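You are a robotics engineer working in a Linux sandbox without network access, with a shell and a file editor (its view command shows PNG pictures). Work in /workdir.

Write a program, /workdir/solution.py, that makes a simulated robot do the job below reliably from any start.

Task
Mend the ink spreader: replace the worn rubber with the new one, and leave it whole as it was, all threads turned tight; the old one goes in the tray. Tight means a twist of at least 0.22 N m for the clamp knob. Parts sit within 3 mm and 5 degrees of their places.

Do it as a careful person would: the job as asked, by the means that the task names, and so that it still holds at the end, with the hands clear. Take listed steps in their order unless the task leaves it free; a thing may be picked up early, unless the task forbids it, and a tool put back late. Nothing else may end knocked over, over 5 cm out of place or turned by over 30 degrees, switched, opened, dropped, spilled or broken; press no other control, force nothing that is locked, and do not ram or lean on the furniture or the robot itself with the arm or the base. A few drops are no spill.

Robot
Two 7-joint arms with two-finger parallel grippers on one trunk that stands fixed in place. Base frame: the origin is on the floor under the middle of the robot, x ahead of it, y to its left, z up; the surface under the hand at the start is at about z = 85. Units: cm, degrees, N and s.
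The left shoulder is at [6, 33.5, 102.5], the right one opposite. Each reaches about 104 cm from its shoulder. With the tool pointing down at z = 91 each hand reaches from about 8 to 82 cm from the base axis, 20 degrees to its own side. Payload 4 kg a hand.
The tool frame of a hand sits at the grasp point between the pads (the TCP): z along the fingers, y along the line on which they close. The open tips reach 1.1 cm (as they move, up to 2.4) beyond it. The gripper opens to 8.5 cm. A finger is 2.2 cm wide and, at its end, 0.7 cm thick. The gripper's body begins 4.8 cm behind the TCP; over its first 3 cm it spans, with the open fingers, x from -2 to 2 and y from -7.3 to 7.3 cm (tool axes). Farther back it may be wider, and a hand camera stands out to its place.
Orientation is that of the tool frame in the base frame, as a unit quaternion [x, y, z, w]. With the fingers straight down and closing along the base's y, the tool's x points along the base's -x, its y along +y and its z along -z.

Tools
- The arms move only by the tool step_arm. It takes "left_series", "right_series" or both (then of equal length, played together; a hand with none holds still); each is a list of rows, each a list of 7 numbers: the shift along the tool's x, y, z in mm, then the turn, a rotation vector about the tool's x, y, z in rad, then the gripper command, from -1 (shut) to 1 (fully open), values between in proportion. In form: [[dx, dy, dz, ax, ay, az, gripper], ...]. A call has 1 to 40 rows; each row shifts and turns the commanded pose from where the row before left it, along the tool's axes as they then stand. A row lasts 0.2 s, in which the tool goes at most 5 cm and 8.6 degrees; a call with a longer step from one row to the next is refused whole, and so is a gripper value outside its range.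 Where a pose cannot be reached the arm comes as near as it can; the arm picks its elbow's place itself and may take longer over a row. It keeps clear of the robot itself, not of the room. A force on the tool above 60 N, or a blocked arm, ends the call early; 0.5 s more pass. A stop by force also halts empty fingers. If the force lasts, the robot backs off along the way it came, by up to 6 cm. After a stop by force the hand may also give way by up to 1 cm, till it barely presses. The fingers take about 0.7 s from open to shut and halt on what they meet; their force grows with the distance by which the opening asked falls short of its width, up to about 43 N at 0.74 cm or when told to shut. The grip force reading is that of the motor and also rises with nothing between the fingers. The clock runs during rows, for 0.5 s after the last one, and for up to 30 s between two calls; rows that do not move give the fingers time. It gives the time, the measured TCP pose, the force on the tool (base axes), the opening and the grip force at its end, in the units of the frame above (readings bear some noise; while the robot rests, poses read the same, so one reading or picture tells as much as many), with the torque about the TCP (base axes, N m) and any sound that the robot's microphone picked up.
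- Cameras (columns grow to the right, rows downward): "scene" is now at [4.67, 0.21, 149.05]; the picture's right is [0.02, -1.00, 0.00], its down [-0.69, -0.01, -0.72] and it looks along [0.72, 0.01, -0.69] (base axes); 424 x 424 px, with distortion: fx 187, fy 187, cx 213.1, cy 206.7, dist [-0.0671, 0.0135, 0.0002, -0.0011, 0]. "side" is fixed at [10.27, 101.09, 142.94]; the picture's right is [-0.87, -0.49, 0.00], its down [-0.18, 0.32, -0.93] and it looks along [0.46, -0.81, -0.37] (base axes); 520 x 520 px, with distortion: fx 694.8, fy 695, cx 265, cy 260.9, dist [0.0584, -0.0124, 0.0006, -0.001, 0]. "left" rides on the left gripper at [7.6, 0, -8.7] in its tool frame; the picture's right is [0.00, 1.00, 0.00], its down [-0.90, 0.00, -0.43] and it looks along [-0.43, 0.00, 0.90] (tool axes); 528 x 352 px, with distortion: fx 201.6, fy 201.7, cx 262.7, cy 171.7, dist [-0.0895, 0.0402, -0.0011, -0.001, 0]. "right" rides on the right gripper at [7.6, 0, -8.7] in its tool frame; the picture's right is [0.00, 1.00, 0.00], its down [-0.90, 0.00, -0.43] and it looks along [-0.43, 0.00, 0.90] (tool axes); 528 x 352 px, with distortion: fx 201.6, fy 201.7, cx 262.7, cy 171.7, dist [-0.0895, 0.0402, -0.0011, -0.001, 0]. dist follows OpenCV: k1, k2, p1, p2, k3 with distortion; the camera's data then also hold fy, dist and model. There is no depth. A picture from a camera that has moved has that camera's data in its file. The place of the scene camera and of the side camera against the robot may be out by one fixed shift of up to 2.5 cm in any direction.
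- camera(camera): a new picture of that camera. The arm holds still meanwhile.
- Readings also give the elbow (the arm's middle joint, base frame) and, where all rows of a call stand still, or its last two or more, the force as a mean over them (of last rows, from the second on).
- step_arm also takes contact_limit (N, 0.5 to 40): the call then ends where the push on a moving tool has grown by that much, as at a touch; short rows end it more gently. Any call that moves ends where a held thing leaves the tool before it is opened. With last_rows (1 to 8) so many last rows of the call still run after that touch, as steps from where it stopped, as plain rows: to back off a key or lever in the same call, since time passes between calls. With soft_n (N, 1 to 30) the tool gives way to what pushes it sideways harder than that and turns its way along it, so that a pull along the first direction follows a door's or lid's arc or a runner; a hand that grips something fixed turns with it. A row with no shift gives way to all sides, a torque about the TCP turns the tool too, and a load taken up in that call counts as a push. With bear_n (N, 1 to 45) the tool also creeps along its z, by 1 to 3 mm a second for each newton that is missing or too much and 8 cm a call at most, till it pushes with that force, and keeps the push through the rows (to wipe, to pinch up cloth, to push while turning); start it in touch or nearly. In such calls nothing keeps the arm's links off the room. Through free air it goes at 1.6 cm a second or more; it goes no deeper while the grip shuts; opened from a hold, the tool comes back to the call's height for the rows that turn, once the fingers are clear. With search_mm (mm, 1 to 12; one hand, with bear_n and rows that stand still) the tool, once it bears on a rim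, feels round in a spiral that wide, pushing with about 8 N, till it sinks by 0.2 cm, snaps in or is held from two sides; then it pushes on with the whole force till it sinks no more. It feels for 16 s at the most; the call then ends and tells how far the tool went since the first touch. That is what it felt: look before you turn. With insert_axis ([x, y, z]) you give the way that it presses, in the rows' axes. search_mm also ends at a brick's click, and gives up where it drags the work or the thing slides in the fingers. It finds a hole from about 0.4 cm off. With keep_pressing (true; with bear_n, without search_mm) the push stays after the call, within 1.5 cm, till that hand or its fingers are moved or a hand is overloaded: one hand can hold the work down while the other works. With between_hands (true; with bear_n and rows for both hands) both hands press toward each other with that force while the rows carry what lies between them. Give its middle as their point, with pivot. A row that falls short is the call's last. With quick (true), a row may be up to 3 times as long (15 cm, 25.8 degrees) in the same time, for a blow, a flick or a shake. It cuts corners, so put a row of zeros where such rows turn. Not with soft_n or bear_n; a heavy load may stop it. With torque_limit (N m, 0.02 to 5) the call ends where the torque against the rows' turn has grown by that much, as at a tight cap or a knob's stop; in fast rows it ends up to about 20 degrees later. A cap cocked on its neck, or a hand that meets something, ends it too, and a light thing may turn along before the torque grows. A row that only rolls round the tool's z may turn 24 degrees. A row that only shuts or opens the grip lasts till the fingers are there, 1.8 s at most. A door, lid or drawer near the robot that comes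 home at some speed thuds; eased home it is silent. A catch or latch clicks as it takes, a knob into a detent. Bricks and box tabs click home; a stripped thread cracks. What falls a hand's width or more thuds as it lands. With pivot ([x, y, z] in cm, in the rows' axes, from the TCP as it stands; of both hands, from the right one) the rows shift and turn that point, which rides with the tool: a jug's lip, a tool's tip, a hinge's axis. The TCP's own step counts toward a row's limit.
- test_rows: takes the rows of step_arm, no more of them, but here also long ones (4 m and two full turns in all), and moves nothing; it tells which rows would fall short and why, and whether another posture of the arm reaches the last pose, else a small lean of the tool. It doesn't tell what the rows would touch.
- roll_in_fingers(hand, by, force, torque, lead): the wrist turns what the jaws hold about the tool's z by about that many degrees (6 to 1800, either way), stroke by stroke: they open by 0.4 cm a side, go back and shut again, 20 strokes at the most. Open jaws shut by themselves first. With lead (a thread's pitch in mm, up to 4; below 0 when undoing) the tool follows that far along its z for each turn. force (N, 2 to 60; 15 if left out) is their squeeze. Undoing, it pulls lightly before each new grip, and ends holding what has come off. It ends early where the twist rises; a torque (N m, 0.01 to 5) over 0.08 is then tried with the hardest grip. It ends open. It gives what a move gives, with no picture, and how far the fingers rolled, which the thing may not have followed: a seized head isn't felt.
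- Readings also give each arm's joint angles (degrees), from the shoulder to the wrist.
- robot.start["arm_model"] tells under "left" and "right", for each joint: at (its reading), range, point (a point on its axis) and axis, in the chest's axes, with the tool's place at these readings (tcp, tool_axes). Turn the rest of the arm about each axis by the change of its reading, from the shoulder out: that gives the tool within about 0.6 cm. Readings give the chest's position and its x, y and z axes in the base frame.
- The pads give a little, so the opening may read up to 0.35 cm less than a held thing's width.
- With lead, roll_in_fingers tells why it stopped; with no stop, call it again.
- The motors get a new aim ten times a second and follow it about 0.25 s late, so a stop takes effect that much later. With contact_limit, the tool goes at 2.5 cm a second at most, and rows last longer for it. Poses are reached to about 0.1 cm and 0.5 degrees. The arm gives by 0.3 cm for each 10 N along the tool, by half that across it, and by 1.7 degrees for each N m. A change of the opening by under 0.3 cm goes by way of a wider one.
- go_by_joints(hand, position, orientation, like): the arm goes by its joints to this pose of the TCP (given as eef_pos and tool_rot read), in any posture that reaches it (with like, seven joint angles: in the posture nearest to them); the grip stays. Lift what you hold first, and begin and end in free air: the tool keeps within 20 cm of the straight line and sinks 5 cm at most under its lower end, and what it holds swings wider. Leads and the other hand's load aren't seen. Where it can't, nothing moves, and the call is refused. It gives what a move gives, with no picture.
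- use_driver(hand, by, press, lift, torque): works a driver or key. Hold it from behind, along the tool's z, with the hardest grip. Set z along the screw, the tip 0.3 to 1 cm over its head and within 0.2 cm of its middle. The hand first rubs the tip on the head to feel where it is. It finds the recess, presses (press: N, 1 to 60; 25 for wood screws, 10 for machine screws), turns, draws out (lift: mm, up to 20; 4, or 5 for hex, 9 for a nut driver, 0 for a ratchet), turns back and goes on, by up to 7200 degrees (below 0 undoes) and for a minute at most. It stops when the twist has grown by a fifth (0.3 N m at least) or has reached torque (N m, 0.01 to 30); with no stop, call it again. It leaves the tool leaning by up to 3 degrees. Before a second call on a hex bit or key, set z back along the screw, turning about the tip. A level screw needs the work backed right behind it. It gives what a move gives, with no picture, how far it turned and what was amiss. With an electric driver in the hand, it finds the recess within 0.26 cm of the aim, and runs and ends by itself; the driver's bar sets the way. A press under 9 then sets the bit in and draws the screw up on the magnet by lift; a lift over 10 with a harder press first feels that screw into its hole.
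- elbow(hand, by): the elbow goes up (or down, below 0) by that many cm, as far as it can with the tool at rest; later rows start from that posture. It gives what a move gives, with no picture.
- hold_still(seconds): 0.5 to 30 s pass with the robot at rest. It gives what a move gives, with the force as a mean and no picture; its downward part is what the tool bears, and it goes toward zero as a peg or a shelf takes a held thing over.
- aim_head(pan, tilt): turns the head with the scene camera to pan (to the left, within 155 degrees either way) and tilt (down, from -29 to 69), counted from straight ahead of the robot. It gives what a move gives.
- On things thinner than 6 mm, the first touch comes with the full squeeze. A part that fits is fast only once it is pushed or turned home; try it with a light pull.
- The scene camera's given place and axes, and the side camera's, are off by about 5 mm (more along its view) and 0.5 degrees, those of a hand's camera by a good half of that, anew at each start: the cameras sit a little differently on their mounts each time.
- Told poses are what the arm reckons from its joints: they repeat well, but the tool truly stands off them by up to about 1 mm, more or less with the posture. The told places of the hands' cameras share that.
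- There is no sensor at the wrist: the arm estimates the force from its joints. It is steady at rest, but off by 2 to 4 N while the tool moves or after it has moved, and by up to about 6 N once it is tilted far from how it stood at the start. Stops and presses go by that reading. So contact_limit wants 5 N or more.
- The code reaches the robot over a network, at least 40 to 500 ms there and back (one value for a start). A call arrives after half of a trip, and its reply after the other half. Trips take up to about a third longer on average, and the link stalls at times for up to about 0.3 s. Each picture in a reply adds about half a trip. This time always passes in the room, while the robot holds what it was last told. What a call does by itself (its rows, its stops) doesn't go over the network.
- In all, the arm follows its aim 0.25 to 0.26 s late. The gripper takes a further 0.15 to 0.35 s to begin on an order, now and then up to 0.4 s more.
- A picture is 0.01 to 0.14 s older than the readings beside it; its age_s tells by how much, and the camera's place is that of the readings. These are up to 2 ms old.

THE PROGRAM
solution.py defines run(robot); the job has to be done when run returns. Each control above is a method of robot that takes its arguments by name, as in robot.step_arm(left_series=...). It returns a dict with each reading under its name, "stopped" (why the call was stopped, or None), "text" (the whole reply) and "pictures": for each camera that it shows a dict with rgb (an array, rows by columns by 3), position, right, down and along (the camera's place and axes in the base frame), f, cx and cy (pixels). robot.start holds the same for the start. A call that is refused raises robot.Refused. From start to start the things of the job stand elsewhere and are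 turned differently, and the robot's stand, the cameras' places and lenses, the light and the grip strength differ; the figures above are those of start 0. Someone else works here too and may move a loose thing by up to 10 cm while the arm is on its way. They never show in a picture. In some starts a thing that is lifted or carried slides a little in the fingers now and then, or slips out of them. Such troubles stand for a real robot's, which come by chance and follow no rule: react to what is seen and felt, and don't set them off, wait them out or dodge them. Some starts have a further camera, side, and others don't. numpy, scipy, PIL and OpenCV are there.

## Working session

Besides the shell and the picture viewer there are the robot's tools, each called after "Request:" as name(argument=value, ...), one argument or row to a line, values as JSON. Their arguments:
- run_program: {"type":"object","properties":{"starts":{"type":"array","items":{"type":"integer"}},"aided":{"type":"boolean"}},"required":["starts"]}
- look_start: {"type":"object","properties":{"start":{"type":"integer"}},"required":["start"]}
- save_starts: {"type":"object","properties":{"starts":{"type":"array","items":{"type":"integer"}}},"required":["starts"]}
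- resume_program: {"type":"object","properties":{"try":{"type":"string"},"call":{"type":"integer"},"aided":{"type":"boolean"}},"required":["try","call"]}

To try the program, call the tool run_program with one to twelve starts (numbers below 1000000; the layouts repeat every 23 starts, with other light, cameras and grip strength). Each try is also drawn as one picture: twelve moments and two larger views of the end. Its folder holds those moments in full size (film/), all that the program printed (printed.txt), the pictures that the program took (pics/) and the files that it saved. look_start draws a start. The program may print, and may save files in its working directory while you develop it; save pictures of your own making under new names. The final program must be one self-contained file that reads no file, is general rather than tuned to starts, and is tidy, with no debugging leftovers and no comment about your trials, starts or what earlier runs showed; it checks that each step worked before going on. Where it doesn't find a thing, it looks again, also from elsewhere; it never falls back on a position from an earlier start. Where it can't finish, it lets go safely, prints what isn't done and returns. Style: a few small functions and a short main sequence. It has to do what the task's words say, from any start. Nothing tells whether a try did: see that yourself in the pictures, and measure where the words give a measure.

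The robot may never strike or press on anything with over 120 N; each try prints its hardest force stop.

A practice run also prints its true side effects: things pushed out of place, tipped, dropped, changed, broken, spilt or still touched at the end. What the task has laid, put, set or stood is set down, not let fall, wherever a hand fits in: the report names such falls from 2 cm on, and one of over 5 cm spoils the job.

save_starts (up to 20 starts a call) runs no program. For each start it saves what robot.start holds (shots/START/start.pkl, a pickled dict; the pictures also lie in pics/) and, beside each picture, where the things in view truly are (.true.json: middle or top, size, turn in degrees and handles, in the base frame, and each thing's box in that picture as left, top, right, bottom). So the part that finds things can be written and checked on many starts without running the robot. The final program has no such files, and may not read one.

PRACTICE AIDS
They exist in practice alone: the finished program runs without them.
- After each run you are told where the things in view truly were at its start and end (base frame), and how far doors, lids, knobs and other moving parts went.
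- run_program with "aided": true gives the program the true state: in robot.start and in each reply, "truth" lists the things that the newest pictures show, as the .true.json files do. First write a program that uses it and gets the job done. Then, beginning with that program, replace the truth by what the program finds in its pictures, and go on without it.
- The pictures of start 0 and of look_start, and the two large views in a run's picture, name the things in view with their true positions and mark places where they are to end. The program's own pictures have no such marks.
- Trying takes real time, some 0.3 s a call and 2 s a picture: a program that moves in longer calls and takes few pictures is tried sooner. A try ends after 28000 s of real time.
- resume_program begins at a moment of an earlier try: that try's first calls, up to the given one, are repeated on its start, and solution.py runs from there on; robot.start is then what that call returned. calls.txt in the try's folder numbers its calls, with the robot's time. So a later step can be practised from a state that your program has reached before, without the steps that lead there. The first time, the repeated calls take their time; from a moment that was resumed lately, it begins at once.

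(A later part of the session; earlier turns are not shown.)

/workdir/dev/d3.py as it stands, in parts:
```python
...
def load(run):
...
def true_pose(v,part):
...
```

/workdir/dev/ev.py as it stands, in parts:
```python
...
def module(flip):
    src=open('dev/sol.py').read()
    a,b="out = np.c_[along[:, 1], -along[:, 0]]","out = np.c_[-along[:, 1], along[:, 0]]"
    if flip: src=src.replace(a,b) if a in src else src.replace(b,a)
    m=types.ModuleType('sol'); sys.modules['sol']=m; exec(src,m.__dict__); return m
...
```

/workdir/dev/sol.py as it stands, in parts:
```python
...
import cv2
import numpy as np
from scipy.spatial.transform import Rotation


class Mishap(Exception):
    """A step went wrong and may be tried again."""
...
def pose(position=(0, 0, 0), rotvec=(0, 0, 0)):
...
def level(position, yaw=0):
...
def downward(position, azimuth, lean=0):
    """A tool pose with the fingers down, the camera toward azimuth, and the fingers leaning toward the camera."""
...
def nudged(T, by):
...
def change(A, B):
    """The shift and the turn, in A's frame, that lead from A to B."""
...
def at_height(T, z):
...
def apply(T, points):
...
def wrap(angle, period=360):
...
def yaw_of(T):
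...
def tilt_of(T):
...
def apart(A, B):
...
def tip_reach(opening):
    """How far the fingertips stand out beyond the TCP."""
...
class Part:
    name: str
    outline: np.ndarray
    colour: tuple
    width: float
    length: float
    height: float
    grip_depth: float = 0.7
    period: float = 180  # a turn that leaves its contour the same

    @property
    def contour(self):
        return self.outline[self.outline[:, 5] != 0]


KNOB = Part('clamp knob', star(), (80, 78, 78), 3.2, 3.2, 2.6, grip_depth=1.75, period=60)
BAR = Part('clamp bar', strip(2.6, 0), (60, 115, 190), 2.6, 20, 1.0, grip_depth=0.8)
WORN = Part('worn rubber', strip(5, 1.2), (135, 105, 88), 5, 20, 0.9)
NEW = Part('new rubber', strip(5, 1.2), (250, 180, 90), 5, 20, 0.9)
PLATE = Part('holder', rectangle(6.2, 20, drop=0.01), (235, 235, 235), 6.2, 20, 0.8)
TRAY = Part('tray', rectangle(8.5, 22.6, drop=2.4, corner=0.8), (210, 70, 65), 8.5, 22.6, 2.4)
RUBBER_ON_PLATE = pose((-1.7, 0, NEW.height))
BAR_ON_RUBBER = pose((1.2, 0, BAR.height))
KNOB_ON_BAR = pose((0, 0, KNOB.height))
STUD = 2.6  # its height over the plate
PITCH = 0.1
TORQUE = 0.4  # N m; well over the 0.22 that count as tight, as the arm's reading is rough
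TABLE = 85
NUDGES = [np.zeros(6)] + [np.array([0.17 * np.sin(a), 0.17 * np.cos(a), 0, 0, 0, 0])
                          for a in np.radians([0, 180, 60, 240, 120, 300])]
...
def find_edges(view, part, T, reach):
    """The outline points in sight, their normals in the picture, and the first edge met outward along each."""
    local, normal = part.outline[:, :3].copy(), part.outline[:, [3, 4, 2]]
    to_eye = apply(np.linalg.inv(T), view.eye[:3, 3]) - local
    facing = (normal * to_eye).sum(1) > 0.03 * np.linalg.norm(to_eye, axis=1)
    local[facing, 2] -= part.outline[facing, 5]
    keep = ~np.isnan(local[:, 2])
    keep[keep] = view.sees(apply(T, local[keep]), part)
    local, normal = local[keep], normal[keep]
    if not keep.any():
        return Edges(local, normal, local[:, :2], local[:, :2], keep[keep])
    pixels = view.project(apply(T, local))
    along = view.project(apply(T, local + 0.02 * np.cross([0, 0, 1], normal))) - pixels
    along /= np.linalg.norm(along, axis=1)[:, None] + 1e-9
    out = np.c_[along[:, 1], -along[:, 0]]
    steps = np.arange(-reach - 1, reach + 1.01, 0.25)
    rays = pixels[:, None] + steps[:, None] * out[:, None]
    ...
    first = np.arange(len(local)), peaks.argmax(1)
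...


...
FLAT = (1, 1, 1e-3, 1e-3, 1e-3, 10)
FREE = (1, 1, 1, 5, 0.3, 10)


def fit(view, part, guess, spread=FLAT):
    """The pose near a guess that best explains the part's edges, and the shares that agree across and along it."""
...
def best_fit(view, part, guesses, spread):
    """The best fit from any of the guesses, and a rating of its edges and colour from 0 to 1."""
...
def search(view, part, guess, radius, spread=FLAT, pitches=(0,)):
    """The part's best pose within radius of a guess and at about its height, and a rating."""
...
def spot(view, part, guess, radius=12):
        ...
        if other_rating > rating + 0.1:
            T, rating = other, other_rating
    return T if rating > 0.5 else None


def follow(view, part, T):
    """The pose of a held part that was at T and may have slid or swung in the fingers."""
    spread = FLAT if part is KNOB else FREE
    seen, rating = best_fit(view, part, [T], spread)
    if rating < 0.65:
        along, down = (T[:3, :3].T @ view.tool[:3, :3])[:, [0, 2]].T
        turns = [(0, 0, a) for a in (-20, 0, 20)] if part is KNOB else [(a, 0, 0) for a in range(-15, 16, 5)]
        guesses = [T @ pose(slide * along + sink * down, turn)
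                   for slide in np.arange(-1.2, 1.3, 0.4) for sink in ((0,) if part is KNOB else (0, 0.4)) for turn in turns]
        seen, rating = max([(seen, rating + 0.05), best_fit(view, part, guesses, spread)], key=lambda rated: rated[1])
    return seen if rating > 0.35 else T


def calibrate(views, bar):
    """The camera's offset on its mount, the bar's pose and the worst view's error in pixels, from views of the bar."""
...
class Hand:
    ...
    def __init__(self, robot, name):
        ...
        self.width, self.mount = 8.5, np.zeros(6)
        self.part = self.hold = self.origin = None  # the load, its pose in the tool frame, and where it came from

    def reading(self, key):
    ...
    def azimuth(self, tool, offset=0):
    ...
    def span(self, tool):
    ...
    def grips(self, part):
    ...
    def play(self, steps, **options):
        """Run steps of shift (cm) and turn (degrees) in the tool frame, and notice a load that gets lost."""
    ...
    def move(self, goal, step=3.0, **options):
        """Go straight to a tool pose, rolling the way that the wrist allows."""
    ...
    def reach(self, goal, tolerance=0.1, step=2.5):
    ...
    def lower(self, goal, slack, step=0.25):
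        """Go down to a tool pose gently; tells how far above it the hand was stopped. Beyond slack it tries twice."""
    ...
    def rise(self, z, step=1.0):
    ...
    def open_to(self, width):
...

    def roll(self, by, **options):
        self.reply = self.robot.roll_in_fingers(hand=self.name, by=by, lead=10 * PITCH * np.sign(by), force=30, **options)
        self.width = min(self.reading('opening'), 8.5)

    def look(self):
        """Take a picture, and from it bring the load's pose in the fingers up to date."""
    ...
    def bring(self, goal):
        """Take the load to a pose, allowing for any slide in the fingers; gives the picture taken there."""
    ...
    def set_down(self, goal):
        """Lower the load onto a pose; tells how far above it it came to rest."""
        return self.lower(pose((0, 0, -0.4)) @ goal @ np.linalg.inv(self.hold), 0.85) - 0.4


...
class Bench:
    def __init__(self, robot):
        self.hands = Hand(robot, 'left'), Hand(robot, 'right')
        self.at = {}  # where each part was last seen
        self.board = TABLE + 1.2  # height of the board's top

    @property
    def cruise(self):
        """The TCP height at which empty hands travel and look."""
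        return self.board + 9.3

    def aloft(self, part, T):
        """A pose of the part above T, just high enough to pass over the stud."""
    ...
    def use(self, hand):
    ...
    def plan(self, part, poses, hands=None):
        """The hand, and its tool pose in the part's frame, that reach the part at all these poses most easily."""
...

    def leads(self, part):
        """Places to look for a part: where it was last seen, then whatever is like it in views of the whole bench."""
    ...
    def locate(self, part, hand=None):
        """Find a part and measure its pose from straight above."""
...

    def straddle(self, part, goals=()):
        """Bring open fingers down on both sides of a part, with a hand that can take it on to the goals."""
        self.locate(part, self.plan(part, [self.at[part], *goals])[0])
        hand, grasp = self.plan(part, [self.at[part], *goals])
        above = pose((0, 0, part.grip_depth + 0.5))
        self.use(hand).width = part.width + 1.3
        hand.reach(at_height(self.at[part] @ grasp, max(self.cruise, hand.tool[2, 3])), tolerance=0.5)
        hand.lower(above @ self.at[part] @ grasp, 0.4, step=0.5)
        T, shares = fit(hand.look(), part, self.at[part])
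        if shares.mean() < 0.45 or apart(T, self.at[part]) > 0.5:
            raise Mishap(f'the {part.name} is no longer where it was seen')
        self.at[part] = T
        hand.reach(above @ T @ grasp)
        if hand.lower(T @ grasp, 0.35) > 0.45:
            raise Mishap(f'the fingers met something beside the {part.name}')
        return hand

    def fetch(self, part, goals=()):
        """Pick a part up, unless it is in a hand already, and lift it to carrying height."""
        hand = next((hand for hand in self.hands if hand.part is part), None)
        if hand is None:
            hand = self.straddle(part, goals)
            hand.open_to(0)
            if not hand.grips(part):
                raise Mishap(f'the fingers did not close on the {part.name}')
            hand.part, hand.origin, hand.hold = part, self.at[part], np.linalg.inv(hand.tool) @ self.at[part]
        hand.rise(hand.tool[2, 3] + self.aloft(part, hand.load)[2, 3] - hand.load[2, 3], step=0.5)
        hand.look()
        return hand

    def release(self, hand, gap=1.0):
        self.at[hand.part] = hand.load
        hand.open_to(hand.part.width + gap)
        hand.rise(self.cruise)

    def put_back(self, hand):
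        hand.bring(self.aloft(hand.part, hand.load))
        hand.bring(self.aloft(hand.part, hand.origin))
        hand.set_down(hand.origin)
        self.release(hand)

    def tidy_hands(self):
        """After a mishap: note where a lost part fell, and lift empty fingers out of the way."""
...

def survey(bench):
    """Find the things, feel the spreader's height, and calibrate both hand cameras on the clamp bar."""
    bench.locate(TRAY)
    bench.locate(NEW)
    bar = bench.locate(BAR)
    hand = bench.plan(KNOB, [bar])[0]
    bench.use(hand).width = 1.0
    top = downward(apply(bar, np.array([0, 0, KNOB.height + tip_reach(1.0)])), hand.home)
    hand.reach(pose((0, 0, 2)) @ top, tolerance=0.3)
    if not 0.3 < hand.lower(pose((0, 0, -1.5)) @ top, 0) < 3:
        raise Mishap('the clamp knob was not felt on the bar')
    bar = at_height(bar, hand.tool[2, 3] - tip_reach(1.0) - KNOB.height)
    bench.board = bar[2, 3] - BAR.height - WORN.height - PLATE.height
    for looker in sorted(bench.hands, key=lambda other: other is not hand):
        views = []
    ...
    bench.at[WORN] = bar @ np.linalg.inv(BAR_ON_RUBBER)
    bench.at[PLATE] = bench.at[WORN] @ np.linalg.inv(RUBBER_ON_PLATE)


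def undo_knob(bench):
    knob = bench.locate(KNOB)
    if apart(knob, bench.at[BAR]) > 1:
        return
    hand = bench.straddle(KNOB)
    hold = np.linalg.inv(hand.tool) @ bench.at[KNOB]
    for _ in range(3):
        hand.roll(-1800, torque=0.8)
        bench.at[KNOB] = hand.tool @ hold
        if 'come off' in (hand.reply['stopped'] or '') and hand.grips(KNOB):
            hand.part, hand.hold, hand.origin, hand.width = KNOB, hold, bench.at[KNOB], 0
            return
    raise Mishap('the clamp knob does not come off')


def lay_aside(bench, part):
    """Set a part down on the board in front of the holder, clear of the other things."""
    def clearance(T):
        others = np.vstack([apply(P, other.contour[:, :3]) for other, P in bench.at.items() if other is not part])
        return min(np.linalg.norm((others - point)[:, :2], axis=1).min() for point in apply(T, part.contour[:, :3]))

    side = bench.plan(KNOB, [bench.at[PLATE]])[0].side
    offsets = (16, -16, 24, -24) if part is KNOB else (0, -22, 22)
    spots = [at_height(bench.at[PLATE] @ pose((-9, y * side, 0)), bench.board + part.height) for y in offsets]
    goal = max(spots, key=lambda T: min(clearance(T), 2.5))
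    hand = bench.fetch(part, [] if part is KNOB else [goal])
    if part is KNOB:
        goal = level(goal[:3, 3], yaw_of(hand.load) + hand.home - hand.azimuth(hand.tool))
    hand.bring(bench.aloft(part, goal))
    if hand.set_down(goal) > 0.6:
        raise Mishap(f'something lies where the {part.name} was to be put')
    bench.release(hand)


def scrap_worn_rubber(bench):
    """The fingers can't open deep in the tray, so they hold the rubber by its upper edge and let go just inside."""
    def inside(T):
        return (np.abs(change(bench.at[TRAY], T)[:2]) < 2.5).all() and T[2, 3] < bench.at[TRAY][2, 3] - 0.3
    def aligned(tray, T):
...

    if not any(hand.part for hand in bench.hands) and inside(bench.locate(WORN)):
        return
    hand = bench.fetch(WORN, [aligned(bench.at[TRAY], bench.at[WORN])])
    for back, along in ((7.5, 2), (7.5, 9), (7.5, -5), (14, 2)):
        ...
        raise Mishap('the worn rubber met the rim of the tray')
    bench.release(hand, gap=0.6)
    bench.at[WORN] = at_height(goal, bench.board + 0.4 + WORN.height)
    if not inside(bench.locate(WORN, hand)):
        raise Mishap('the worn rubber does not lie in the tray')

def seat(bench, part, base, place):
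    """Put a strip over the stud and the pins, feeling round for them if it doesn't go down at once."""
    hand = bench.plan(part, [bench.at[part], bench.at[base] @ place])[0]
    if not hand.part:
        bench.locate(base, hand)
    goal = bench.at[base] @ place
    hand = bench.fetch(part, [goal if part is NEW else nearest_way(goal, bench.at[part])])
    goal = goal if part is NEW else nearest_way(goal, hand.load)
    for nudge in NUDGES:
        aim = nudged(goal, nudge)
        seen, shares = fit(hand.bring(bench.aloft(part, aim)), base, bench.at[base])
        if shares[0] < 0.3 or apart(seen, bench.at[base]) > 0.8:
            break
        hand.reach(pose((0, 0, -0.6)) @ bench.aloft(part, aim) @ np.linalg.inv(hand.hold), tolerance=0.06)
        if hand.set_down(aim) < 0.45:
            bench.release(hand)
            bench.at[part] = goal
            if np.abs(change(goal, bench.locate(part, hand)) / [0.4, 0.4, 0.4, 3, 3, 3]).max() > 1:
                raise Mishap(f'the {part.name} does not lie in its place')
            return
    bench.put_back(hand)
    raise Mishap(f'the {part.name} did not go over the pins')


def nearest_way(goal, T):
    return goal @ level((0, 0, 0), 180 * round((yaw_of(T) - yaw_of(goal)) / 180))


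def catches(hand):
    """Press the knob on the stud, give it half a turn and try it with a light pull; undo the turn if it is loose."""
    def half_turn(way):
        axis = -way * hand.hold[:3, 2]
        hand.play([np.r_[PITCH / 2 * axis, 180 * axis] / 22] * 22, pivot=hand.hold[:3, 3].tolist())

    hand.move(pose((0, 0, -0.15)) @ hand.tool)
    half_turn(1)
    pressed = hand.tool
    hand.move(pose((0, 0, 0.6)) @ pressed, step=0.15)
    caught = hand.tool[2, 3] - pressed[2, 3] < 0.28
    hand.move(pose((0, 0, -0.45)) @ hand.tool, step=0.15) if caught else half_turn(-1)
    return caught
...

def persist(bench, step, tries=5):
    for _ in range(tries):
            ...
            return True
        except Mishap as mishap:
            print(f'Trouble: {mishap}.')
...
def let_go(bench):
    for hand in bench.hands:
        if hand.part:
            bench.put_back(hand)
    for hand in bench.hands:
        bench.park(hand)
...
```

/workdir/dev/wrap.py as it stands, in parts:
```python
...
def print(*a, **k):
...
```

```bash
cd /workdir && cp dev/sol.py dev/sol_v1.py && python - <<'EOF'
import re
s=open('dev/sol.py').read()
def rep(a,b,cnt=1):
    global s
    assert s.count(a)>=1,(a,)
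    s=s.replace(a,b) if cnt==0 else s.replace(a,b,cnt)
def between(start,end,new):
    global s
    i=s.index(start); j=s.index(end,i)
    s=s[:i]+new+s[j:]
rep("import numpy as np\n","import numpy as np\nfrom scipy.spatial.distance import cdist\n")
rep("out = np.c_[along[:, 1], -along[:, 0]]","out = np.c_[-along[:, 1], along[:, 0]]")
rep("grip_depth: float = 0.7","grip_depth: float = 0.75")
rep("2.6, 20, 1.0, grip_depth=0.8)","2.6, 20, 1.0, grip_depth=0.85)")
rep("FREE = (1, 1, 1, 5, 0.3, 10)\n","FREE = (1, 1, 1, 5, 0.3, 10)\nSINKING = (1e-3, 1e-3, 1, 1e-3, 1e-3, 3)\n")
rep("""            T, rating = other, other_rating
    return T if rating > 0.5 else None
""","""            T, rating = other if tilt_of(other) > 3 else level(other[:3, 3], yaw_of(other)), other_rating
    return T if rating > 0.5 else None
""")
between("def follow(view","def calibrate(",'''def follow(view, part, T):
    """The pose of a held part that was at T and may have slid or swung in the fingers."""
    if part is KNOB:
        seen, rating = best_fit(view, part, [T @ pose((0, 0, -sink)) for sink in (0, 0.4, 0.8)], SINKING)
    else:
        seen, rating = best_fit(view, part, [T], FREE)
        if rating < 0.8:
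            guesses = [T @ pose((0, slide, -sink), (swing, 0, 0))
                       for slide in (0, -0.5, 0.5) for sink in (0, 0.4) for swing in range(-20, 21, 4)]
            seen, rating = best_fit(view, part, guesses, FREE)
    return seen if rating > 0.35 else T


''')
rep("self.part = self.hold = self.origin = None  # the load, its pose in the tool frame, and where it came from",
    "self.part = self.hold = None  # the load and its pose in the tool frame")
rep("""    def roll(self, by, **options):
        self.reply = self.robot.roll_in_fingers(hand=self.name, by=by, lead=10 * PITCH * np.sign(by), force=30, **options)
        self.width = min(self.reading('opening'), 8.5)
""","""    def roll(self, way, torque):
        \"\"\"Screw the knob down (1) or up (-1) for a while; tells why the hand stopped.\"\"\"
        self.reply = self.robot.roll_in_fingers(hand=self.name, by=1800 * way, lead=10 * PITCH * way, force=30,
                                                torque=torque)
        self.width = min(self.reading('opening'), 8.5)
        return self.reply['stopped'] or ''
""")
rep("""        return self.lower(pose((0, 0, -0.4)) @ goal @ np.linalg.inv(self.hold), 0.85) - 0.4
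""","""        return self.lower(pose((0, 0, -0.5)) @ goal @ np.linalg.inv(self.hold), 0.85) - 0.5

    def feel_top(self, T):
        \"\"\"The true height of a top face thought to be at T, by a touch with the fingertips.\"\"\"
        self.width = 1.0
        tool = downward(T[:3, 3] + [0, 0, tip_reach(self.width)], self.home)
        self.reach(pose((0, 0, 2)) @ tool, tolerance=0.3)
        self.lower(pose((0, 0, -1.5)) @ tool, 0)
        return self.tool[2, 3] - tip_reach(self.width)
""")
rep("""        self.board = TABLE + 1.2  # height of the board's top
""","""        self.board = TABLE + 1.2  # height of the board's top
        self.bumps = []  # where the fingers met something on their way to the part now wanted

    @property
    def holder(self):
        return next((hand for hand in self.hands if hand.part), None)
""")
rep("""    def leads(self, part):""",'''    def room(self, part, points):
        """How far, seen from above, points keep from the other things that reach up to them."""
        others = np.vstack(self.bumps + [apply(T, p.contour[:, :3]) for p, T in self.at.items() if p is not part])
        return cdist(points[:, :2], others[others[:, 2] > points[:, 2].min(), :2]).min(initial=np.inf)

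    def with_room(self, part, grasp):
        """A grasp turned round the knob, or moved along a strip, as far as the fingers need to go down beside it."""
        ways = ([level((0, 0, 0), turn) for turn in (0, 60, -60)] if part is KNOB else
                [pose((0, y, 0)) for y in (0, 3, -3, 6, -6, 8.5, -8.5)])
        return max((way @ grasp for way in ways),
                   key=lambda option: min(self.room(part, apply(self.at[part] @ option, part.fingers)), 1.2))

    def leads(self, part):''')
rep("""        return self.outline[self.outline[:, 5] != 0]
""","""        return self.outline[self.outline[:, 5] != 0]

    @property
    def fingers(self):
        \"\"\"The edges of the fingertips in the tool frame, when they are opened to go down beside the part.\"\"\"
        return np.array([[x, side * (self.width / 2 + 1.3), tip_reach(self.width) - 0.2]
                         for x in (-1.1, 1.1) for side in (-1, 1)])
""")
between("    def straddle(self","    def tidy_hands(",'''    def straddle(self, part, goals=()):
        """Bring open fingers down on both sides of a part, with a hand that can take it on to the goals."""
        self.locate(part, self.plan(part, [self.at[part], *goals])[0])
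        hand, grasp = self.plan(part, [self.at[part], *goals])
        grasp, above = self.with_room(part, grasp), pose((0, 0, part.grip_depth + 0.5))
        self.use(hand).width = part.width + 1.3
        hand.reach(at_height(self.at[part] @ grasp, self.cruise), tolerance=0.5)
        hand.lower(above @ self.at[part] @ grasp, 0.4, step=0.5)
        T, shares = fit(hand.look(), part, self.at[part])
        if shares.mean() < 0.45 or apart(T, self.at[part]) > 0.5:
            raise Mishap(f'the {part.name} is no longer where it was seen')
        self.at[part] = T
        hand.reach(above @ T @ grasp)
        if hand.lower(T @ grasp, 0.35) > 0.45:
            self.bumps.append(apply(pose((0, 0, 1)) @ hand.tool, part.fingers))
            raise Mishap(f'the fingers met something beside the {part.name}')
        self.bumps.clear()
        return hand

    def fetch(self, part, goals=()):
        """Pick a part up, unless it is in a hand already, and lift it to carrying height."""
        hand = self.holder
        if hand is None:
            hand = self.straddle(part, goals)
            hand.open_to(0)
            if not hand.grips(part):
                raise Mishap(f'the fingers did not close on the {part.name}')
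            hand.part, hand.hold = part, np.linalg.inv(hand.tool) @ self.at[part]
            hand.hold[1, 3] = 0
        hand.rise(hand.tool[2, 3] + self.aloft(part, hand.load)[2, 3] - hand.load[2, 3], step=0.5)
        hand.look()
        return hand

    def release(self, hand, place, gap=1.0):
        self.at[hand.part] = place
        hand.open_to(hand.part.width + gap)
        hand.rise(self.cruise)

''')
between("def survey(bench)","    for looker in sorted",'''def survey(bench):
    """Find the things, feel the spreader's height, and calibrate both hand cameras on the clamp bar."""
    bench.locate(TRAY)
    bench.locate(NEW)
    bar = bench.locate(BAR)
    hand = bench.use(bench.plan(KNOB, [bar])[0])
    height = hand.feel_top(bar @ KNOB_ON_BAR) - KNOB.height
    if abs(height - bar[2, 3]) > 1.2:
        raise Mishap('the clamp knob was not felt on the bar')
    bar = level((*bar[:2, 3], height), yaw_of(bar))
    bench.board = height - BAR.height - WORN.height - PLATE.height
''')
between("    bench.at[PLATE] = bench.at[WORN] @","def scrap_worn_rubber",'''    bench.at[PLATE] = bench.at[WORN] @ np.linalg.inv(RUBBER_ON_PLATE)
    bench.at[NEW] = at_height(bench.at[NEW], bench.at[WORN][2, 3])


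def undo_knob(bench):
    """Unscrew the knob, if it is on the stud, and keep it in the hand."""
    if bench.holder or apart(bench.locate(KNOB), bench.at[BAR]) > 1:
        return
    hand = bench.straddle(KNOB)
    hold = np.linalg.inv(hand.tool) @ bench.at[KNOB]
    for _ in range(6):
        stop = hand.roll(-1, torque=0.8)
        bench.at[KNOB] = hand.tool @ hold
        if 'come off' in stop and hand.grips(KNOB):
            hand.part, hand.hold, hand.width = KNOB, hold, 0
            return
        if stop:
            break
    raise Mishap('the clamp knob does not come off')


def lay_aside(bench, part):
    """Set a part down on the board in front of the holder, clear of the other things."""
    def merit(T):
        overreach = max(hand.span(bench.aloft(part, T) @ np.linalg.inv(hand.hold)) - hand.REACH, 0)
        return min(bench.room(part, apply(at_height(T, bench.board), part.contour[:, :3])), 2.5) - overreach

    hand = bench.fetch(part)
    yaw = yaw_of(hand.load) + hand.home - hand.azimuth(hand.tool)
    yaw += 0 if part is KNOB else wrap(yaw_of(bench.at[PLATE]) - yaw, 180)
    offsets = (16, -16, 24, -24) if part is KNOB else (0, -22, 22)
    spots = apply(bench.at[PLATE], np.array([(-9, y * hand.side, part.height - PLATE.height) for y in offsets]))
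    goal = max((level(place, yaw) for place in spots), key=merit)
    hand.bring(bench.aloft(part, goal))
    if hand.set_down(goal) > part.grip_depth:
        raise Mishap(f'something lies where the {part.name} was to be put')
    bench.release(hand, goal)


def fetch_by_the_middle(bench, part, goal):
    """A strip that could only be had by one end is first laid where there is room."""
    if abs(bench.fetch(part, [goal]).hold[0, 3]) > 1.5:
        lay_aside(bench, part)
    return bench.holder or bench.fetch(part, [goal])


''')
rep("if not any(hand.part for hand in bench.hands) and inside(","if not bench.holder and inside(")
rep("hand = bench.fetch(WORN, [aligned(bench.at[TRAY], bench.at[WORN])])","hand = fetch_by_the_middle(bench, WORN, aligned(bench.at[TRAY], bench.at[WORN]))")
rep("""    bench.release(hand, gap=0.6)
    bench.at[WORN] = at_height(goal, bench.board + 0.4 + WORN.height)
""","""    bench.release(hand, at_height(goal, bench.board + 0.4 + WORN.height), gap=0.6)
""")
between("def seat(bench","def persist(",'''def seat(bench, part, base, place):
    """Put a strip over the stud and the pins, feeling round for them if it doesn't go down at once."""
    def goal_from(T):
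        goal = bench.at[base] @ place
        return goal @ level((0, 0, 0), 180 * round((yaw_of(T) - yaw_of(goal)) / 180) if part is BAR else 0)

    if not bench.holder:
        bench.locate(base, bench.plan(part, [bench.at[part], goal_from(bench.at[part])])[0])
    hand = fetch_by_the_middle(bench, part, goal_from(bench.at[part]))
    goal = goal_from(hand.load)
    for nudge in NUDGES:
        aim = nudged(goal, nudge)
        seen, shares = fit(hand.bring(bench.aloft(part, aim)), base, bench.at[base])
        if shares[0] < 0.3 or apart(seen, bench.at[base]) > 0.8:
            break
        hand.reach(bench.aloft(part, aim) @ np.linalg.inv(hand.hold), tolerance=0.07)
        if hand.set_down(aim) < 0.7:
            bench.release(hand, goal)
            found = bench.locate(part, hand)
            if np.abs(change(goal_from(found), found) / [0.4, 0.4, 0.4, 3, 3, 3]).max() > 1:
                raise Mishap(f'the {part.name} does not lie in its place')
            return
    lay_aside(bench, part)
    raise Mishap(f'the {part.name} did not go over the pins')


def catches(hand):
    """Press the knob on the stud, give it half a turn and try it with a light pull; undo the turn if it is loose."""
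    def half_turn(way):
        axis = -way * hand.hold[:3, 2]
        hand.play([np.r_[PITCH / 2 * axis, 180 * axis] / 22] * 22, pivot=hand.hold[:3, 3].tolist())

    hand.move(pose((0, 0, -0.15)) @ hand.tool)
    half_turn(1)
    pressed = hand.tool
    hand.move(pose((0, 0, 0.6)) @ pressed, step=0.15)
    if hand.tool[2, 3] - pressed[2, 3] > 0.28:
        half_turn(-1)
        return False
    hand.move(pose((0, 0, -0.45)) @ hand.tool, step=0.15)
    return True


def start_knob(bench):
    hand = bench.fetch(KNOB)
    top = bench.board + PLATE.height + STUD + KNOB.height - 0.05
    yaw = yaw_of(hand.load) + hand.middle + 90 - hand.azimuth(hand.tool)
    for nudge in NUDGES:
        view = hand.bring(bench.aloft(KNOB, level(bench.at[BAR][:3, 3], yaw)))
        bar, shares = fit(view, BAR, bench.at[BAR])
        if shares.mean() < 0.35 or apart(bar, bench.at[BAR]) > 0.8:
            break
        aim = nudged(level((*(bar if shares.min() > 0.6 else bench.at[BAR])[:2, 3], top), yaw), nudge)
        hand.reach(bench.aloft(KNOB, aim) @ np.linalg.inv(hand.hold), tolerance=0.07)
        if not 0.3 < hand.lower(pose((0, 0, -1)) @ aim @ np.linalg.inv(hand.hold), 0, step=0.2) < 2:
            break
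        hand.hold = np.linalg.inv(hand.tool) @ at_height(hand.load, top)
        if catches(hand):
            return bench.release(hand, hand.load, gap=1.3)
    lay_aside(bench, KNOB)
    bench.locate(BAR, hand)
    raise Mishap('the clamp knob did not catch its thread')


def tighten_knob(bench):
    """Turn the knob home; it is tight when a fresh grip hardly turns it any more and it has run down to the bar."""
    hand = bench.straddle(KNOB)
    hold = np.linalg.inv(hand.tool) @ bench.at[KNOB]
    for _ in range(7):
        stop = hand.roll(1, TORQUE)
        bench.at[KNOB] = hand.tool @ hold
        if 'twist' in stop and hand.reply['fingers rolled'] < 45:
            break
    else:
        raise Mishap('the clamp knob does not get tight')
    hand.rise(bench.cruise)
    home = bench.at[BAR] @ KNOB_ON_BAR
    if abs(hand.feel_top(home) - home[2, 3]) > 0.4:
        raise Mishap('the clamp knob does not sit on the bar')


def take_knob_off(bench):
    undo_knob(bench)
    lay_aside(bench, KNOB)


def put_knob_on(bench):
    undo_knob(bench)
    start_knob(bench)
    tighten_knob(bench)


STEPS = (
    ('find the parts', survey),
    ('take the clamp knob off', take_knob_off),
    ('take the clamp bar off', lambda bench: lay_aside(bench, BAR)),
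    ('put the worn rubber in the tray', scrap_worn_rubber),
    ('fit the new rubber', lambda bench: seat(bench, NEW, PLATE, RUBBER_ON_PLATE)),
    ('fit the clamp bar', lambda bench: seat(bench, BAR, NEW, BAR_ON_RUBBER)),
    ('screw the clamp knob on tight', put_knob_on),
)


''')
rep("        except Mishap as mishap:","        except (Mishap, bench.robot.Refused) as mishap:")
rep("""        self.hands = Hand(robot, 'left'), Hand(robot, 'right')""","""        self.robot, self.hands = robot, (Hand(robot, 'left'), Hand(robot, 'right'))""")
rep("""    for hand in bench.hands:
        if hand.part:
            bench.put_back(hand)
""","""    if bench.holder:
        lay_aside(bench, bench.holder.part)
""")
rep("def persist(bench, step, tries=5):","def persist(bench, step, tries=7):")
open('dev/sol.py','w').write(s)
EOF
cat > dev/t.py <<'EOF'
from d3 import *
import sol
for run in ('016_start0','016_start1','016_start2','016_start5','016_start6','016_start8'):
    D=load(run); print(run)
    for n,v in D.items():
        if v.load and v.load[0] is KNOB:
            T0=true_pose(v,KNOB); G=v.tool@pose((0,0,0.61),(180,0,0))@level((0,0,0),90)
            T,r=best_fit(v,KNOB,[G @ pose((0, 0, -sink)) for sink in (0, 0.4, 0.8)], SINKING)
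            print('  k%d true %.2f est %.2f r%.2f'%(n,v.tool[2,3]-T0[2,3],v.tool[2,3]-T[2,3],r),end='')
    print()
    for n,v in D.items():
        if 'tray' in v.truth and ('survey' in v.who and n<12 or 'bring<scrap' in v.who):
            T0=true_pose(v,TRAY)
            if apart(T0,v.tool)>25: continue
            T,r=search(v,TRAY,pose((2,1,0))@T0,12)
            print('  tray',n,'d%.0f'%apart(T0,v.tool),T[:2,3]-T0[:2,3],'%.2f'%r, fit(v,TRAY,T0)[1],end='')
    print()
EOF
python dev/t.py
```

```text
016_start0
  k51 true 0.85 est 0.89 r0.72  k53 true 0.91 est 0.81 r0.73  k56 true 0.84 est 0.69 r0.69  k58 true 0.92 est 0.76 r0.69
  tray 5 d0 [ 0.46 -0.27] 0.50 [0.47 0.5 ]  tray 91 d8 [ 0.18 -0.05] 0.79 [0.81 1.  ]  tray 93 d0 [-0.03 -0.4 ] 0.00 [0.41 0.  ]
016_start1
  k51 true 0.70 est 0.66 r0.74  k55 true 0.76 est 0.78 r0.89  k57 true 0.72 est 0.78 r0.85  k59 true 0.66 est 0.71 r0.89
  tray 5 d1 [ 0.3  -0.42] 0.50 [0.48 0.5 ]  tray 92 d8 [ 0.06 -0.05] 0.84 [0.81 1.  ]  tray 94 d0 [ 0.04 -0.4 ] 0.00 [0.7 0. ]
016_start2
  k73 true 0.73 est 0.80 r0.77  k75 true 0.76 est 0.90 r0.93  k79 true 1.23 est 1.34 r0.96  k81 true 1.18 est 1.32 r0.96  k85 true 1.14 est 1.30 r0.96  k87 true 1.22 est 1.27 r0.96  k91 true 1.19 est 1.31 r0.96  k93 true 1.15 est 1.32 r0.96  k97 true 1.14 est 1.30 r1.00  k99 true 1.21 est 1.35 r0.94  k103 true 1.18 est 1.31 r0.94  k106 true 1.22 est 1.25 r0.80
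  tray 5 d0 [-0.28 -0.01] 0.71 [1.   0.52]
016_start5
  k84 true 0.84 est 0.85 r0.82  k86 true 0.74 est 0.85 r0.89  k88 true 0.76 est 0.85 r0.89  k187 true 0.76 est 0.57 r0.69  k190 true 0.82 est 0.47 r0.69
  tray 5 d1 [-0.07  0.02] 0.71 [1.  0.5]  tray 120 d8 [-0.05 -0.14] 0.90 [0.81 1.  ]  tray 124 d8 [-0.05 -0.13] 0.90 [0.81 1.  ]  tray 126 d0 [-0.02 -0.08] 0.65 [0.67 1.  ]
016_start6
  k51 true 0.89 est 1.18 r0.72  k53 true 0.82 est 1.18 r0.85  k159 true 0.41 est 0.56 r0.77  k161 true 0.26 est 0.58 r0.79
  tray 3 d21 [-0.52 -0.01] 0.91 [0.82 1.  ]  tray 5 d1 [ 0.05 -0.36] 0.84 [0.84 0.85]  tray 90 d8 [-0.08  0.03] 0.84 [0.75 1.  ]  tray 92 d0 [ 0.06 -1.  ] 0.00 [1. 0.]
016_start8
  k65 true 0.54 est 0.62 r0.69  k67 true 0.56 est 0.59 r0.72  k163 true 0.62 est 0.64 r0.85  k165 true 0.64 est 0.58 r0.68
  tray 3 d23 [-0.28  0.31] 0.80 [0.66 1.  ]  tray 5 d2 [-0.57  0.21] 0.69 [0.72 0.5 ]  tray 101 d8 [ 0.02 -0.03] 0.91 [0.84 1.  ]  tray 104 d0 [-0.04 -0.  ] 0.36 [0.55 1.  ]
```

```bash
cd /workdir && python - <<'EOF'
s=open('dev/sol.py').read()
s=s.replace("out = np.c_[-along[:, 1], along[:, 0]]","out = np.c_[-along[:, 1], along[:, 0]] * (-1 if part is TRAY else 1)  # the tray's rim is met from outside")
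open('dev/sol.py','w').write(s)
EOF
python dev/t.py | grep tray; cat dev/sol.py dev/wrap.py > solution.py; python -c "import solution"; rm -f trace.txt; awk 'length>120' dev/sol.py
```

```text
  tray 5 d0 [ 0.46 -0.27] 0.50 [0.47 0.5 ]  tray 91 d8 [ 0.17 -0.06] 0.90 [0.81 1.  ]  tray 93 d0 [-0.03 -0.4 ] 0.00 [0.41 0.  ]
  tray 5 d1 [ 0.3  -0.42] 0.50 [0.48 0.46]  tray 92 d8 [ 0.06 -0.05] 0.84 [0.81 1.  ]  tray 94 d0 [ 0.04 -0.4 ] 0.00 [0.72 0.  ]
  tray 5 d0 [-0.28 -0.01] 0.72 [1.   0.54]
  tray 5 d1 [-0.07  0.02] 0.71 [1.  0.5]  tray 120 d8 [-0.05 -0.14] 0.90 [0.81 1.  ]  tray 124 d8 [-0.05 -0.13] 0.90 [0.81 1.  ]  tray 126 d0 [-0.02 -0.08] 0.65 [0.67 1.  ]
  tray 3 d21 [-0.57 -0.01] 0.99 [0.99 1.  ]  tray 5 d1 [ 0.05 -0.36] 0.84 [0.84 0.85]  tray 90 d8 [-0.08  0.03] 0.84 [0.75 1.  ]  tray 92 d0 [ 0.06 -1.  ] 0.00 [1. 0.]
  tray 3 d23 [-0.3  0.3] 0.83 [0.71 1.  ]  tray 5 d2 [-0.57  0.21] 0.69 [0.77 0.52]  tray 101 d8 [ 0.02 -0.03] 0.91 [0.84 1.  ]  tray 104 d0 [-0.04 -0.  ] 0.36 [0.55 1.  ]
```

Request:
run_program(
  starts=[0,2,3,4,7,9],
  aided=true,
)

```text
start 0: the program ran to its end; ended at 690 s after 177 calls; force stops 0; side effects: none; picture: runs/017_start0/film.png
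truly, at the start (base frame, cm): new rubber middle [72.0, -23.0, 87.4], turned -90.0 degrees; clamp bar middle [62.0, 1.0, 88.4], turned -90.0 degrees; clamp knob middle [62.0, 1.0, 90.2], turned -90.0 degrees; worn rubber middle [60.8, 1.0, 87.4], turned -90.0 degrees; tray top [73.5, 25.0, 86.6], turned -90.0 degrees; spreader holder middle [64.7, 1.0, 87.9], turned -90.0 degrees; tray middle [73.5, 25.0, 87.4], turned -90.0 degrees; spreader parts board middle [65.0, 1.0, 86.0], turned -90.0 degrees
truly, at the end (base frame, cm): new rubber middle [60.9, 1.0, 87.4], turned -90.0 degrees; clamp bar middle [62.0, 1.0, 88.4], turned -90.0 degrees; clamp knob middle [62.0, 1.0, 90.2], turned -151.0 degrees; worn rubber middle [73.8, 25.0, 87.0], turned -91.0 degrees; tray top [73.5, 25.0, 86.6], turned -90.0 degrees; small squeegee middle [53.7, 57.0, 88.4], turned -90.0 degrees; front panel of the first station middle [42.7, -68.2, 85.0], its own corners [[38.8, -52.4, 85.0], [38.4, -82.5, 85.0], [49.0, -84.9, 85.0], [50.2, -53.0, 85.0]], 100% lying open; tray middle [73.5, 25.0, 87.4], turned -90.0 degrees; sample screen middle [72.5, 57.0, 86.3], turned -90.0 degrees; middle panel of the first station middle [59.0, -69.7, 85.0], its own corners [[55.0, -54.1, 85.0], [54.7, -84.0, 85.0], [65.1, -86.0, 85.0], [66.4, -55.0, 85.0]], 100% lying open
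The spreader is mended.

start 2: the program ran to its end; ended at 718 s after 185 calls; force stops 0; side effects: none; picture: runs/017_start2/film.png
truly, at the start (base frame, cm): new rubber middle [72.0, -18.0, 87.4], turned -90.0 degrees; clamp bar middle [62.0, 6.0, 88.4], turned -90.0 degrees; clamp knob middle [62.0, 6.0, 90.2], turned -90.0 degrees; worn rubber middle [60.8, 6.0, 87.4], turned -90.0 degrees; tray top [73.5, 30.0, 86.6], turned -90.0 degrees; spreader holder middle [64.7, 6.0, 87.9], turned -90.0 degrees; spreader parts board middle [65.0, 6.0, 86.0], turned -90.0 degrees; tray middle [73.5, 30.0, 87.4], turned -90.0 degrees
truly, at the end (base frame, cm): new rubber middle [60.9, 6.0, 87.4], turned -90.0 degrees; clamp bar middle [62.0, 6.0, 88.4], turned -90.0 degrees; clamp knob middle [62.0, 6.0, 90.2], turned -158.0 degrees; worn rubber middle [73.4, 29.8, 87.0], turned -90.0 degrees; tray top [73.5, 30.0, 86.6], turned -90.0 degrees; small squeegee middle [53.7, 62.0, 88.4], turned -90.0 degrees; front panel of the first station middle [42.7, -63.2, 85.0], its own corners [[38.8, -47.5, 85.0], [38.4, -77.5, 85.0], [49.0, -79.9, 85.0], [50.2, -48.1, 85.0]], 100% lying open; tray middle [73.5, 30.0, 87.4], turned -90.0 degrees; middle panel of the first station middle [58.9, -64.7, 85.0], its own corners [[55.0, -49.2, 85.0], [54.7, -79.0, 85.0], [65.1, -81.0, 85.0], [66.4, -50.0, 85.0]], 100% lying open; first near register stop middle [19.2, -64.6, 84.3], slid to 0.0 (shut -4.0, open 4.0); spreader holder middle [64.7, 6.0, 87.9], turned -90.0 degrees; spreader parts board middle [65.0, 6.0, 86.0], turned -90.0 degrees
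truly, parts that move: first near register stop slides from -40 (shut) to 40 (open) mm: 0 at the start, 0 to 0 on the way, 0 at the end
The spreader is mended.

start 3: the program ran to its end; ended at 716 s after 189 calls; force stops 0; side effects: none; picture: runs/017_start3/film.png
truly, at the start (base frame, cm): new rubber middle [72.0, -28.0, 87.4], turned -90.0 degrees; clamp bar middle [62.0, -4.0, 88.4], turned -90.0 degrees; clamp knob middle [62.0, -4.0, 90.2], turned -90.0 degrees; worn rubber middle [60.8, -4.0, 87.4], turned -90.0 degrees; tray top [73.5, 20.0, 86.6], turned -90.0 degrees
truly, at the end (base frame, cm): new rubber middle [60.8, -4.1, 87.4], turned -90.0 degrees; clamp bar middle [62.1, -4.1, 88.4], turned -90.0 degrees; clamp knob middle [62.0, -4.1, 90.2], turned -115.0 degrees; worn rubber middle [73.5, 19.9, 87.0], turned -90.0 degrees; tray top [73.5, 20.0, 86.6], turned -90.0 degrees; small squeegee middle [53.7, 52.0, 88.4], turned -90.0 degrees; sample screen middle [72.5, 52.0, 86.3], turned -90.0 degrees; tray middle [73.5, 20.0, 87.4], turned -90.0 degrees; front panel of the first station middle [42.7, -73.2, 85.0], its own corners [[38.8, -57.5, 85.0], [38.4, -87.5, 85.0], [49.0, -89.9, 85.0], [50.2, -58.1, 85.0]], 100% lying open; spreader holder middle [64.7, -4.0, 87.9], turned -90.0 degrees; spreader parts board middle [65.0, -4.0, 86.0], turned -90.0 degrees
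The spreader is mended.

start 4: the program ran to its end; ended at 731 s after 216 calls; force stops 0; side effects: none; picture: runs/017_start4/film.png
truly, at the start (base frame, cm): new rubber middle [72.0, -18.0, 87.4], turned -90.0 degrees; clamp bar middle [62.0, 6.0, 88.4], turned -90.0 degrees; clamp knob middle [62.0, 6.0, 90.2], turned -90.0 degrees; worn rubber middle [60.8, 6.0, 87.4], turned -90.0 degrees; tray top [73.5, 30.0, 86.6], turned -90.0 degrees; spreader holder middle [64.7, 6.0, 87.9], turned -90.0 degrees; spreader parts board middle [65.0, 6.0, 86.0], turned -90.0 degrees; tray middle [73.5, 30.0, 87.4], turned -90.0 degrees
truly, at the end (base frame, cm): new rubber middle [60.8, 6.1, 87.4], turned -90.0 degrees; clamp bar middle [62.0, 6.1, 88.4], turned -90.0 degrees; clamp knob middle [62.0, 6.0, 90.2], turned -150.0 degrees; worn rubber middle [73.6, 30.0, 87.0], turned -89.0 degrees; tray top [73.5, 30.0, 86.6], turned -90.0 degrees; small squeegee middle [53.7, 62.0, 88.4], turned -90.0 degrees; front panel of the first station middle [42.7, -63.2, 85.0], its own corners [[38.8, -47.5, 85.0], [38.4, -77.5, 85.0], [49.0, -79.9, 85.0], [50.2, -48.1, 85.0]], 100% lying open; tray middle [73.5, 30.0, 87.4], turned -90.0 degrees; middle panel of the first station middle [58.9, -64.7, 85.0], its own corners [[55.0, -49.2, 85.0], [54.7, -79.0, 85.0], [65.1, -81.0, 85.0], [66.4, -50.0, 85.0]], 100% lying open; first near register stop middle [19.2, -64.6, 84.3], slid to 0.0 (shut -4.0, open 4.0); spreader holder middle [64.7, 6.0, 87.9], turned -90.0 degrees; spreader parts board middle [65.0, 6.0, 86.0], turned -90.0 degrees
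truly, parts that move: first near register stop slides from -40 (shut) to 40 (open) mm: 0 at the start, 0 to 0 on the way, 0 at the end
Trouble: the worn rubber slipped out of the fingers.
Trouble: the fingers did not close on the worn rubber.
The spreader is mended.

start 7: the program ran to its end; ended at 708 s after 177 calls; force stops 0; side effects: none; picture: runs/017_start7/film.png
truly, at the start (base frame, cm): new rubber middle [72.0, -23.0, 87.4], turned -90.0 degrees; clamp bar middle [62.0, 1.0, 88.4], turned -90.0 degrees; clamp knob middle [62.0, 1.0, 90.2], turned -90.0 degrees; worn rubber middle [60.8, 1.0, 87.4], turned -90.0 degrees; tray top [73.5, 25.0, 86.6], turned -90.0 degrees
truly, at the end (base frame, cm): new rubber middle [60.8, 1.0, 87.4], turned -90.0 degrees; clamp bar middle [62.0, 1.0, 88.4], turned -90.0 degrees; clamp knob middle [62.0, 1.0, 90.2], turned -148.0 degrees; worn rubber middle [73.5, 24.9, 87.0], turned -90.0 degrees; tray top [73.5, 25.0, 86.6], turned -90.0 degrees; small squeegee middle [53.7, 57.0, 88.4], turned -90.0 degrees; front panel of the first station middle [42.7, -68.2, 85.0], its own corners [[38.8, -52.5, 85.0], [38.4, -82.5, 85.0], [49.0, -84.9, 85.0], [50.2, -53.1, 85.0]], 100% lying open; tray middle [73.5, 25.0, 87.4], turned -90.0 degrees; sample screen middle [72.5, 57.0, 86.3], turned -90.0 degrees; middle panel of the first station middle [58.9, -69.7, 85.0], its own corners [[55.0, -54.2, 85.0], [54.7, -84.0, 85.0], [65.1, -86.0, 85.0], [66.4, -55.0, 85.0]], 100% lying open
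The spreader is mended.

start 9: the program ran to its end; ended at 771 s after 187 calls; force stops 0; side effects: none; picture: runs/017_start9/film.png
truly, at the start (base frame, cm): new rubber middle [72.0, -23.0, 87.4], turned -90.0 degrees; clamp bar middle [62.0, 1.0, 88.4], turned -90.0 degrees; clamp knob middle [62.0, 1.0, 90.2], turned -90.0 degrees; worn rubber middle [60.8, 1.0, 87.4], turned -90.0 degrees; tray top [73.5, 25.0, 86.6], turned -90.0 degrees; spreader holder middle [64.7, 1.0, 87.9], turned -90.0 degrees; spreader parts board middle [65.0, 1.0, 86.0], turned -90.0 degrees
truly, at the end (base frame, cm): new rubber middle [60.8, 1.0, 87.4], turned -90.0 degrees; clamp bar middle [62.0, 1.0, 88.4], turned -90.0 degrees; clamp knob middle [62.0, 1.0, 90.2], turned -149.0 degrees; worn rubber middle [73.6, 24.9, 87.0], turned -90.0 degrees; tray top [73.5, 25.0, 86.6], turned -90.0 degrees; small squeegee middle [53.7, 57.0, 88.4], turned -90.0 degrees; front panel of the first station middle [42.7, -68.2, 85.0], its own corners [[38.8, -52.5, 85.0], [38.4, -82.5, 85.0], [49.0, -84.9, 85.0], [50.2, -53.1, 85.0]], 100% lying open; tray middle [73.5, 25.0, 87.4], turned -90.0 degrees; sample screen middle [72.5, 57.0, 86.3], turned -90.0 degrees; middle panel of the first station middle [58.9, -69.7, 85.0], its own corners [[55.0, -54.2, 85.0], [54.7, -84.0, 85.0], [65.1, -86.0, 85.0], [66.4, -55.0, 85.0]], 100% lying open
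The spreader is mended.
```

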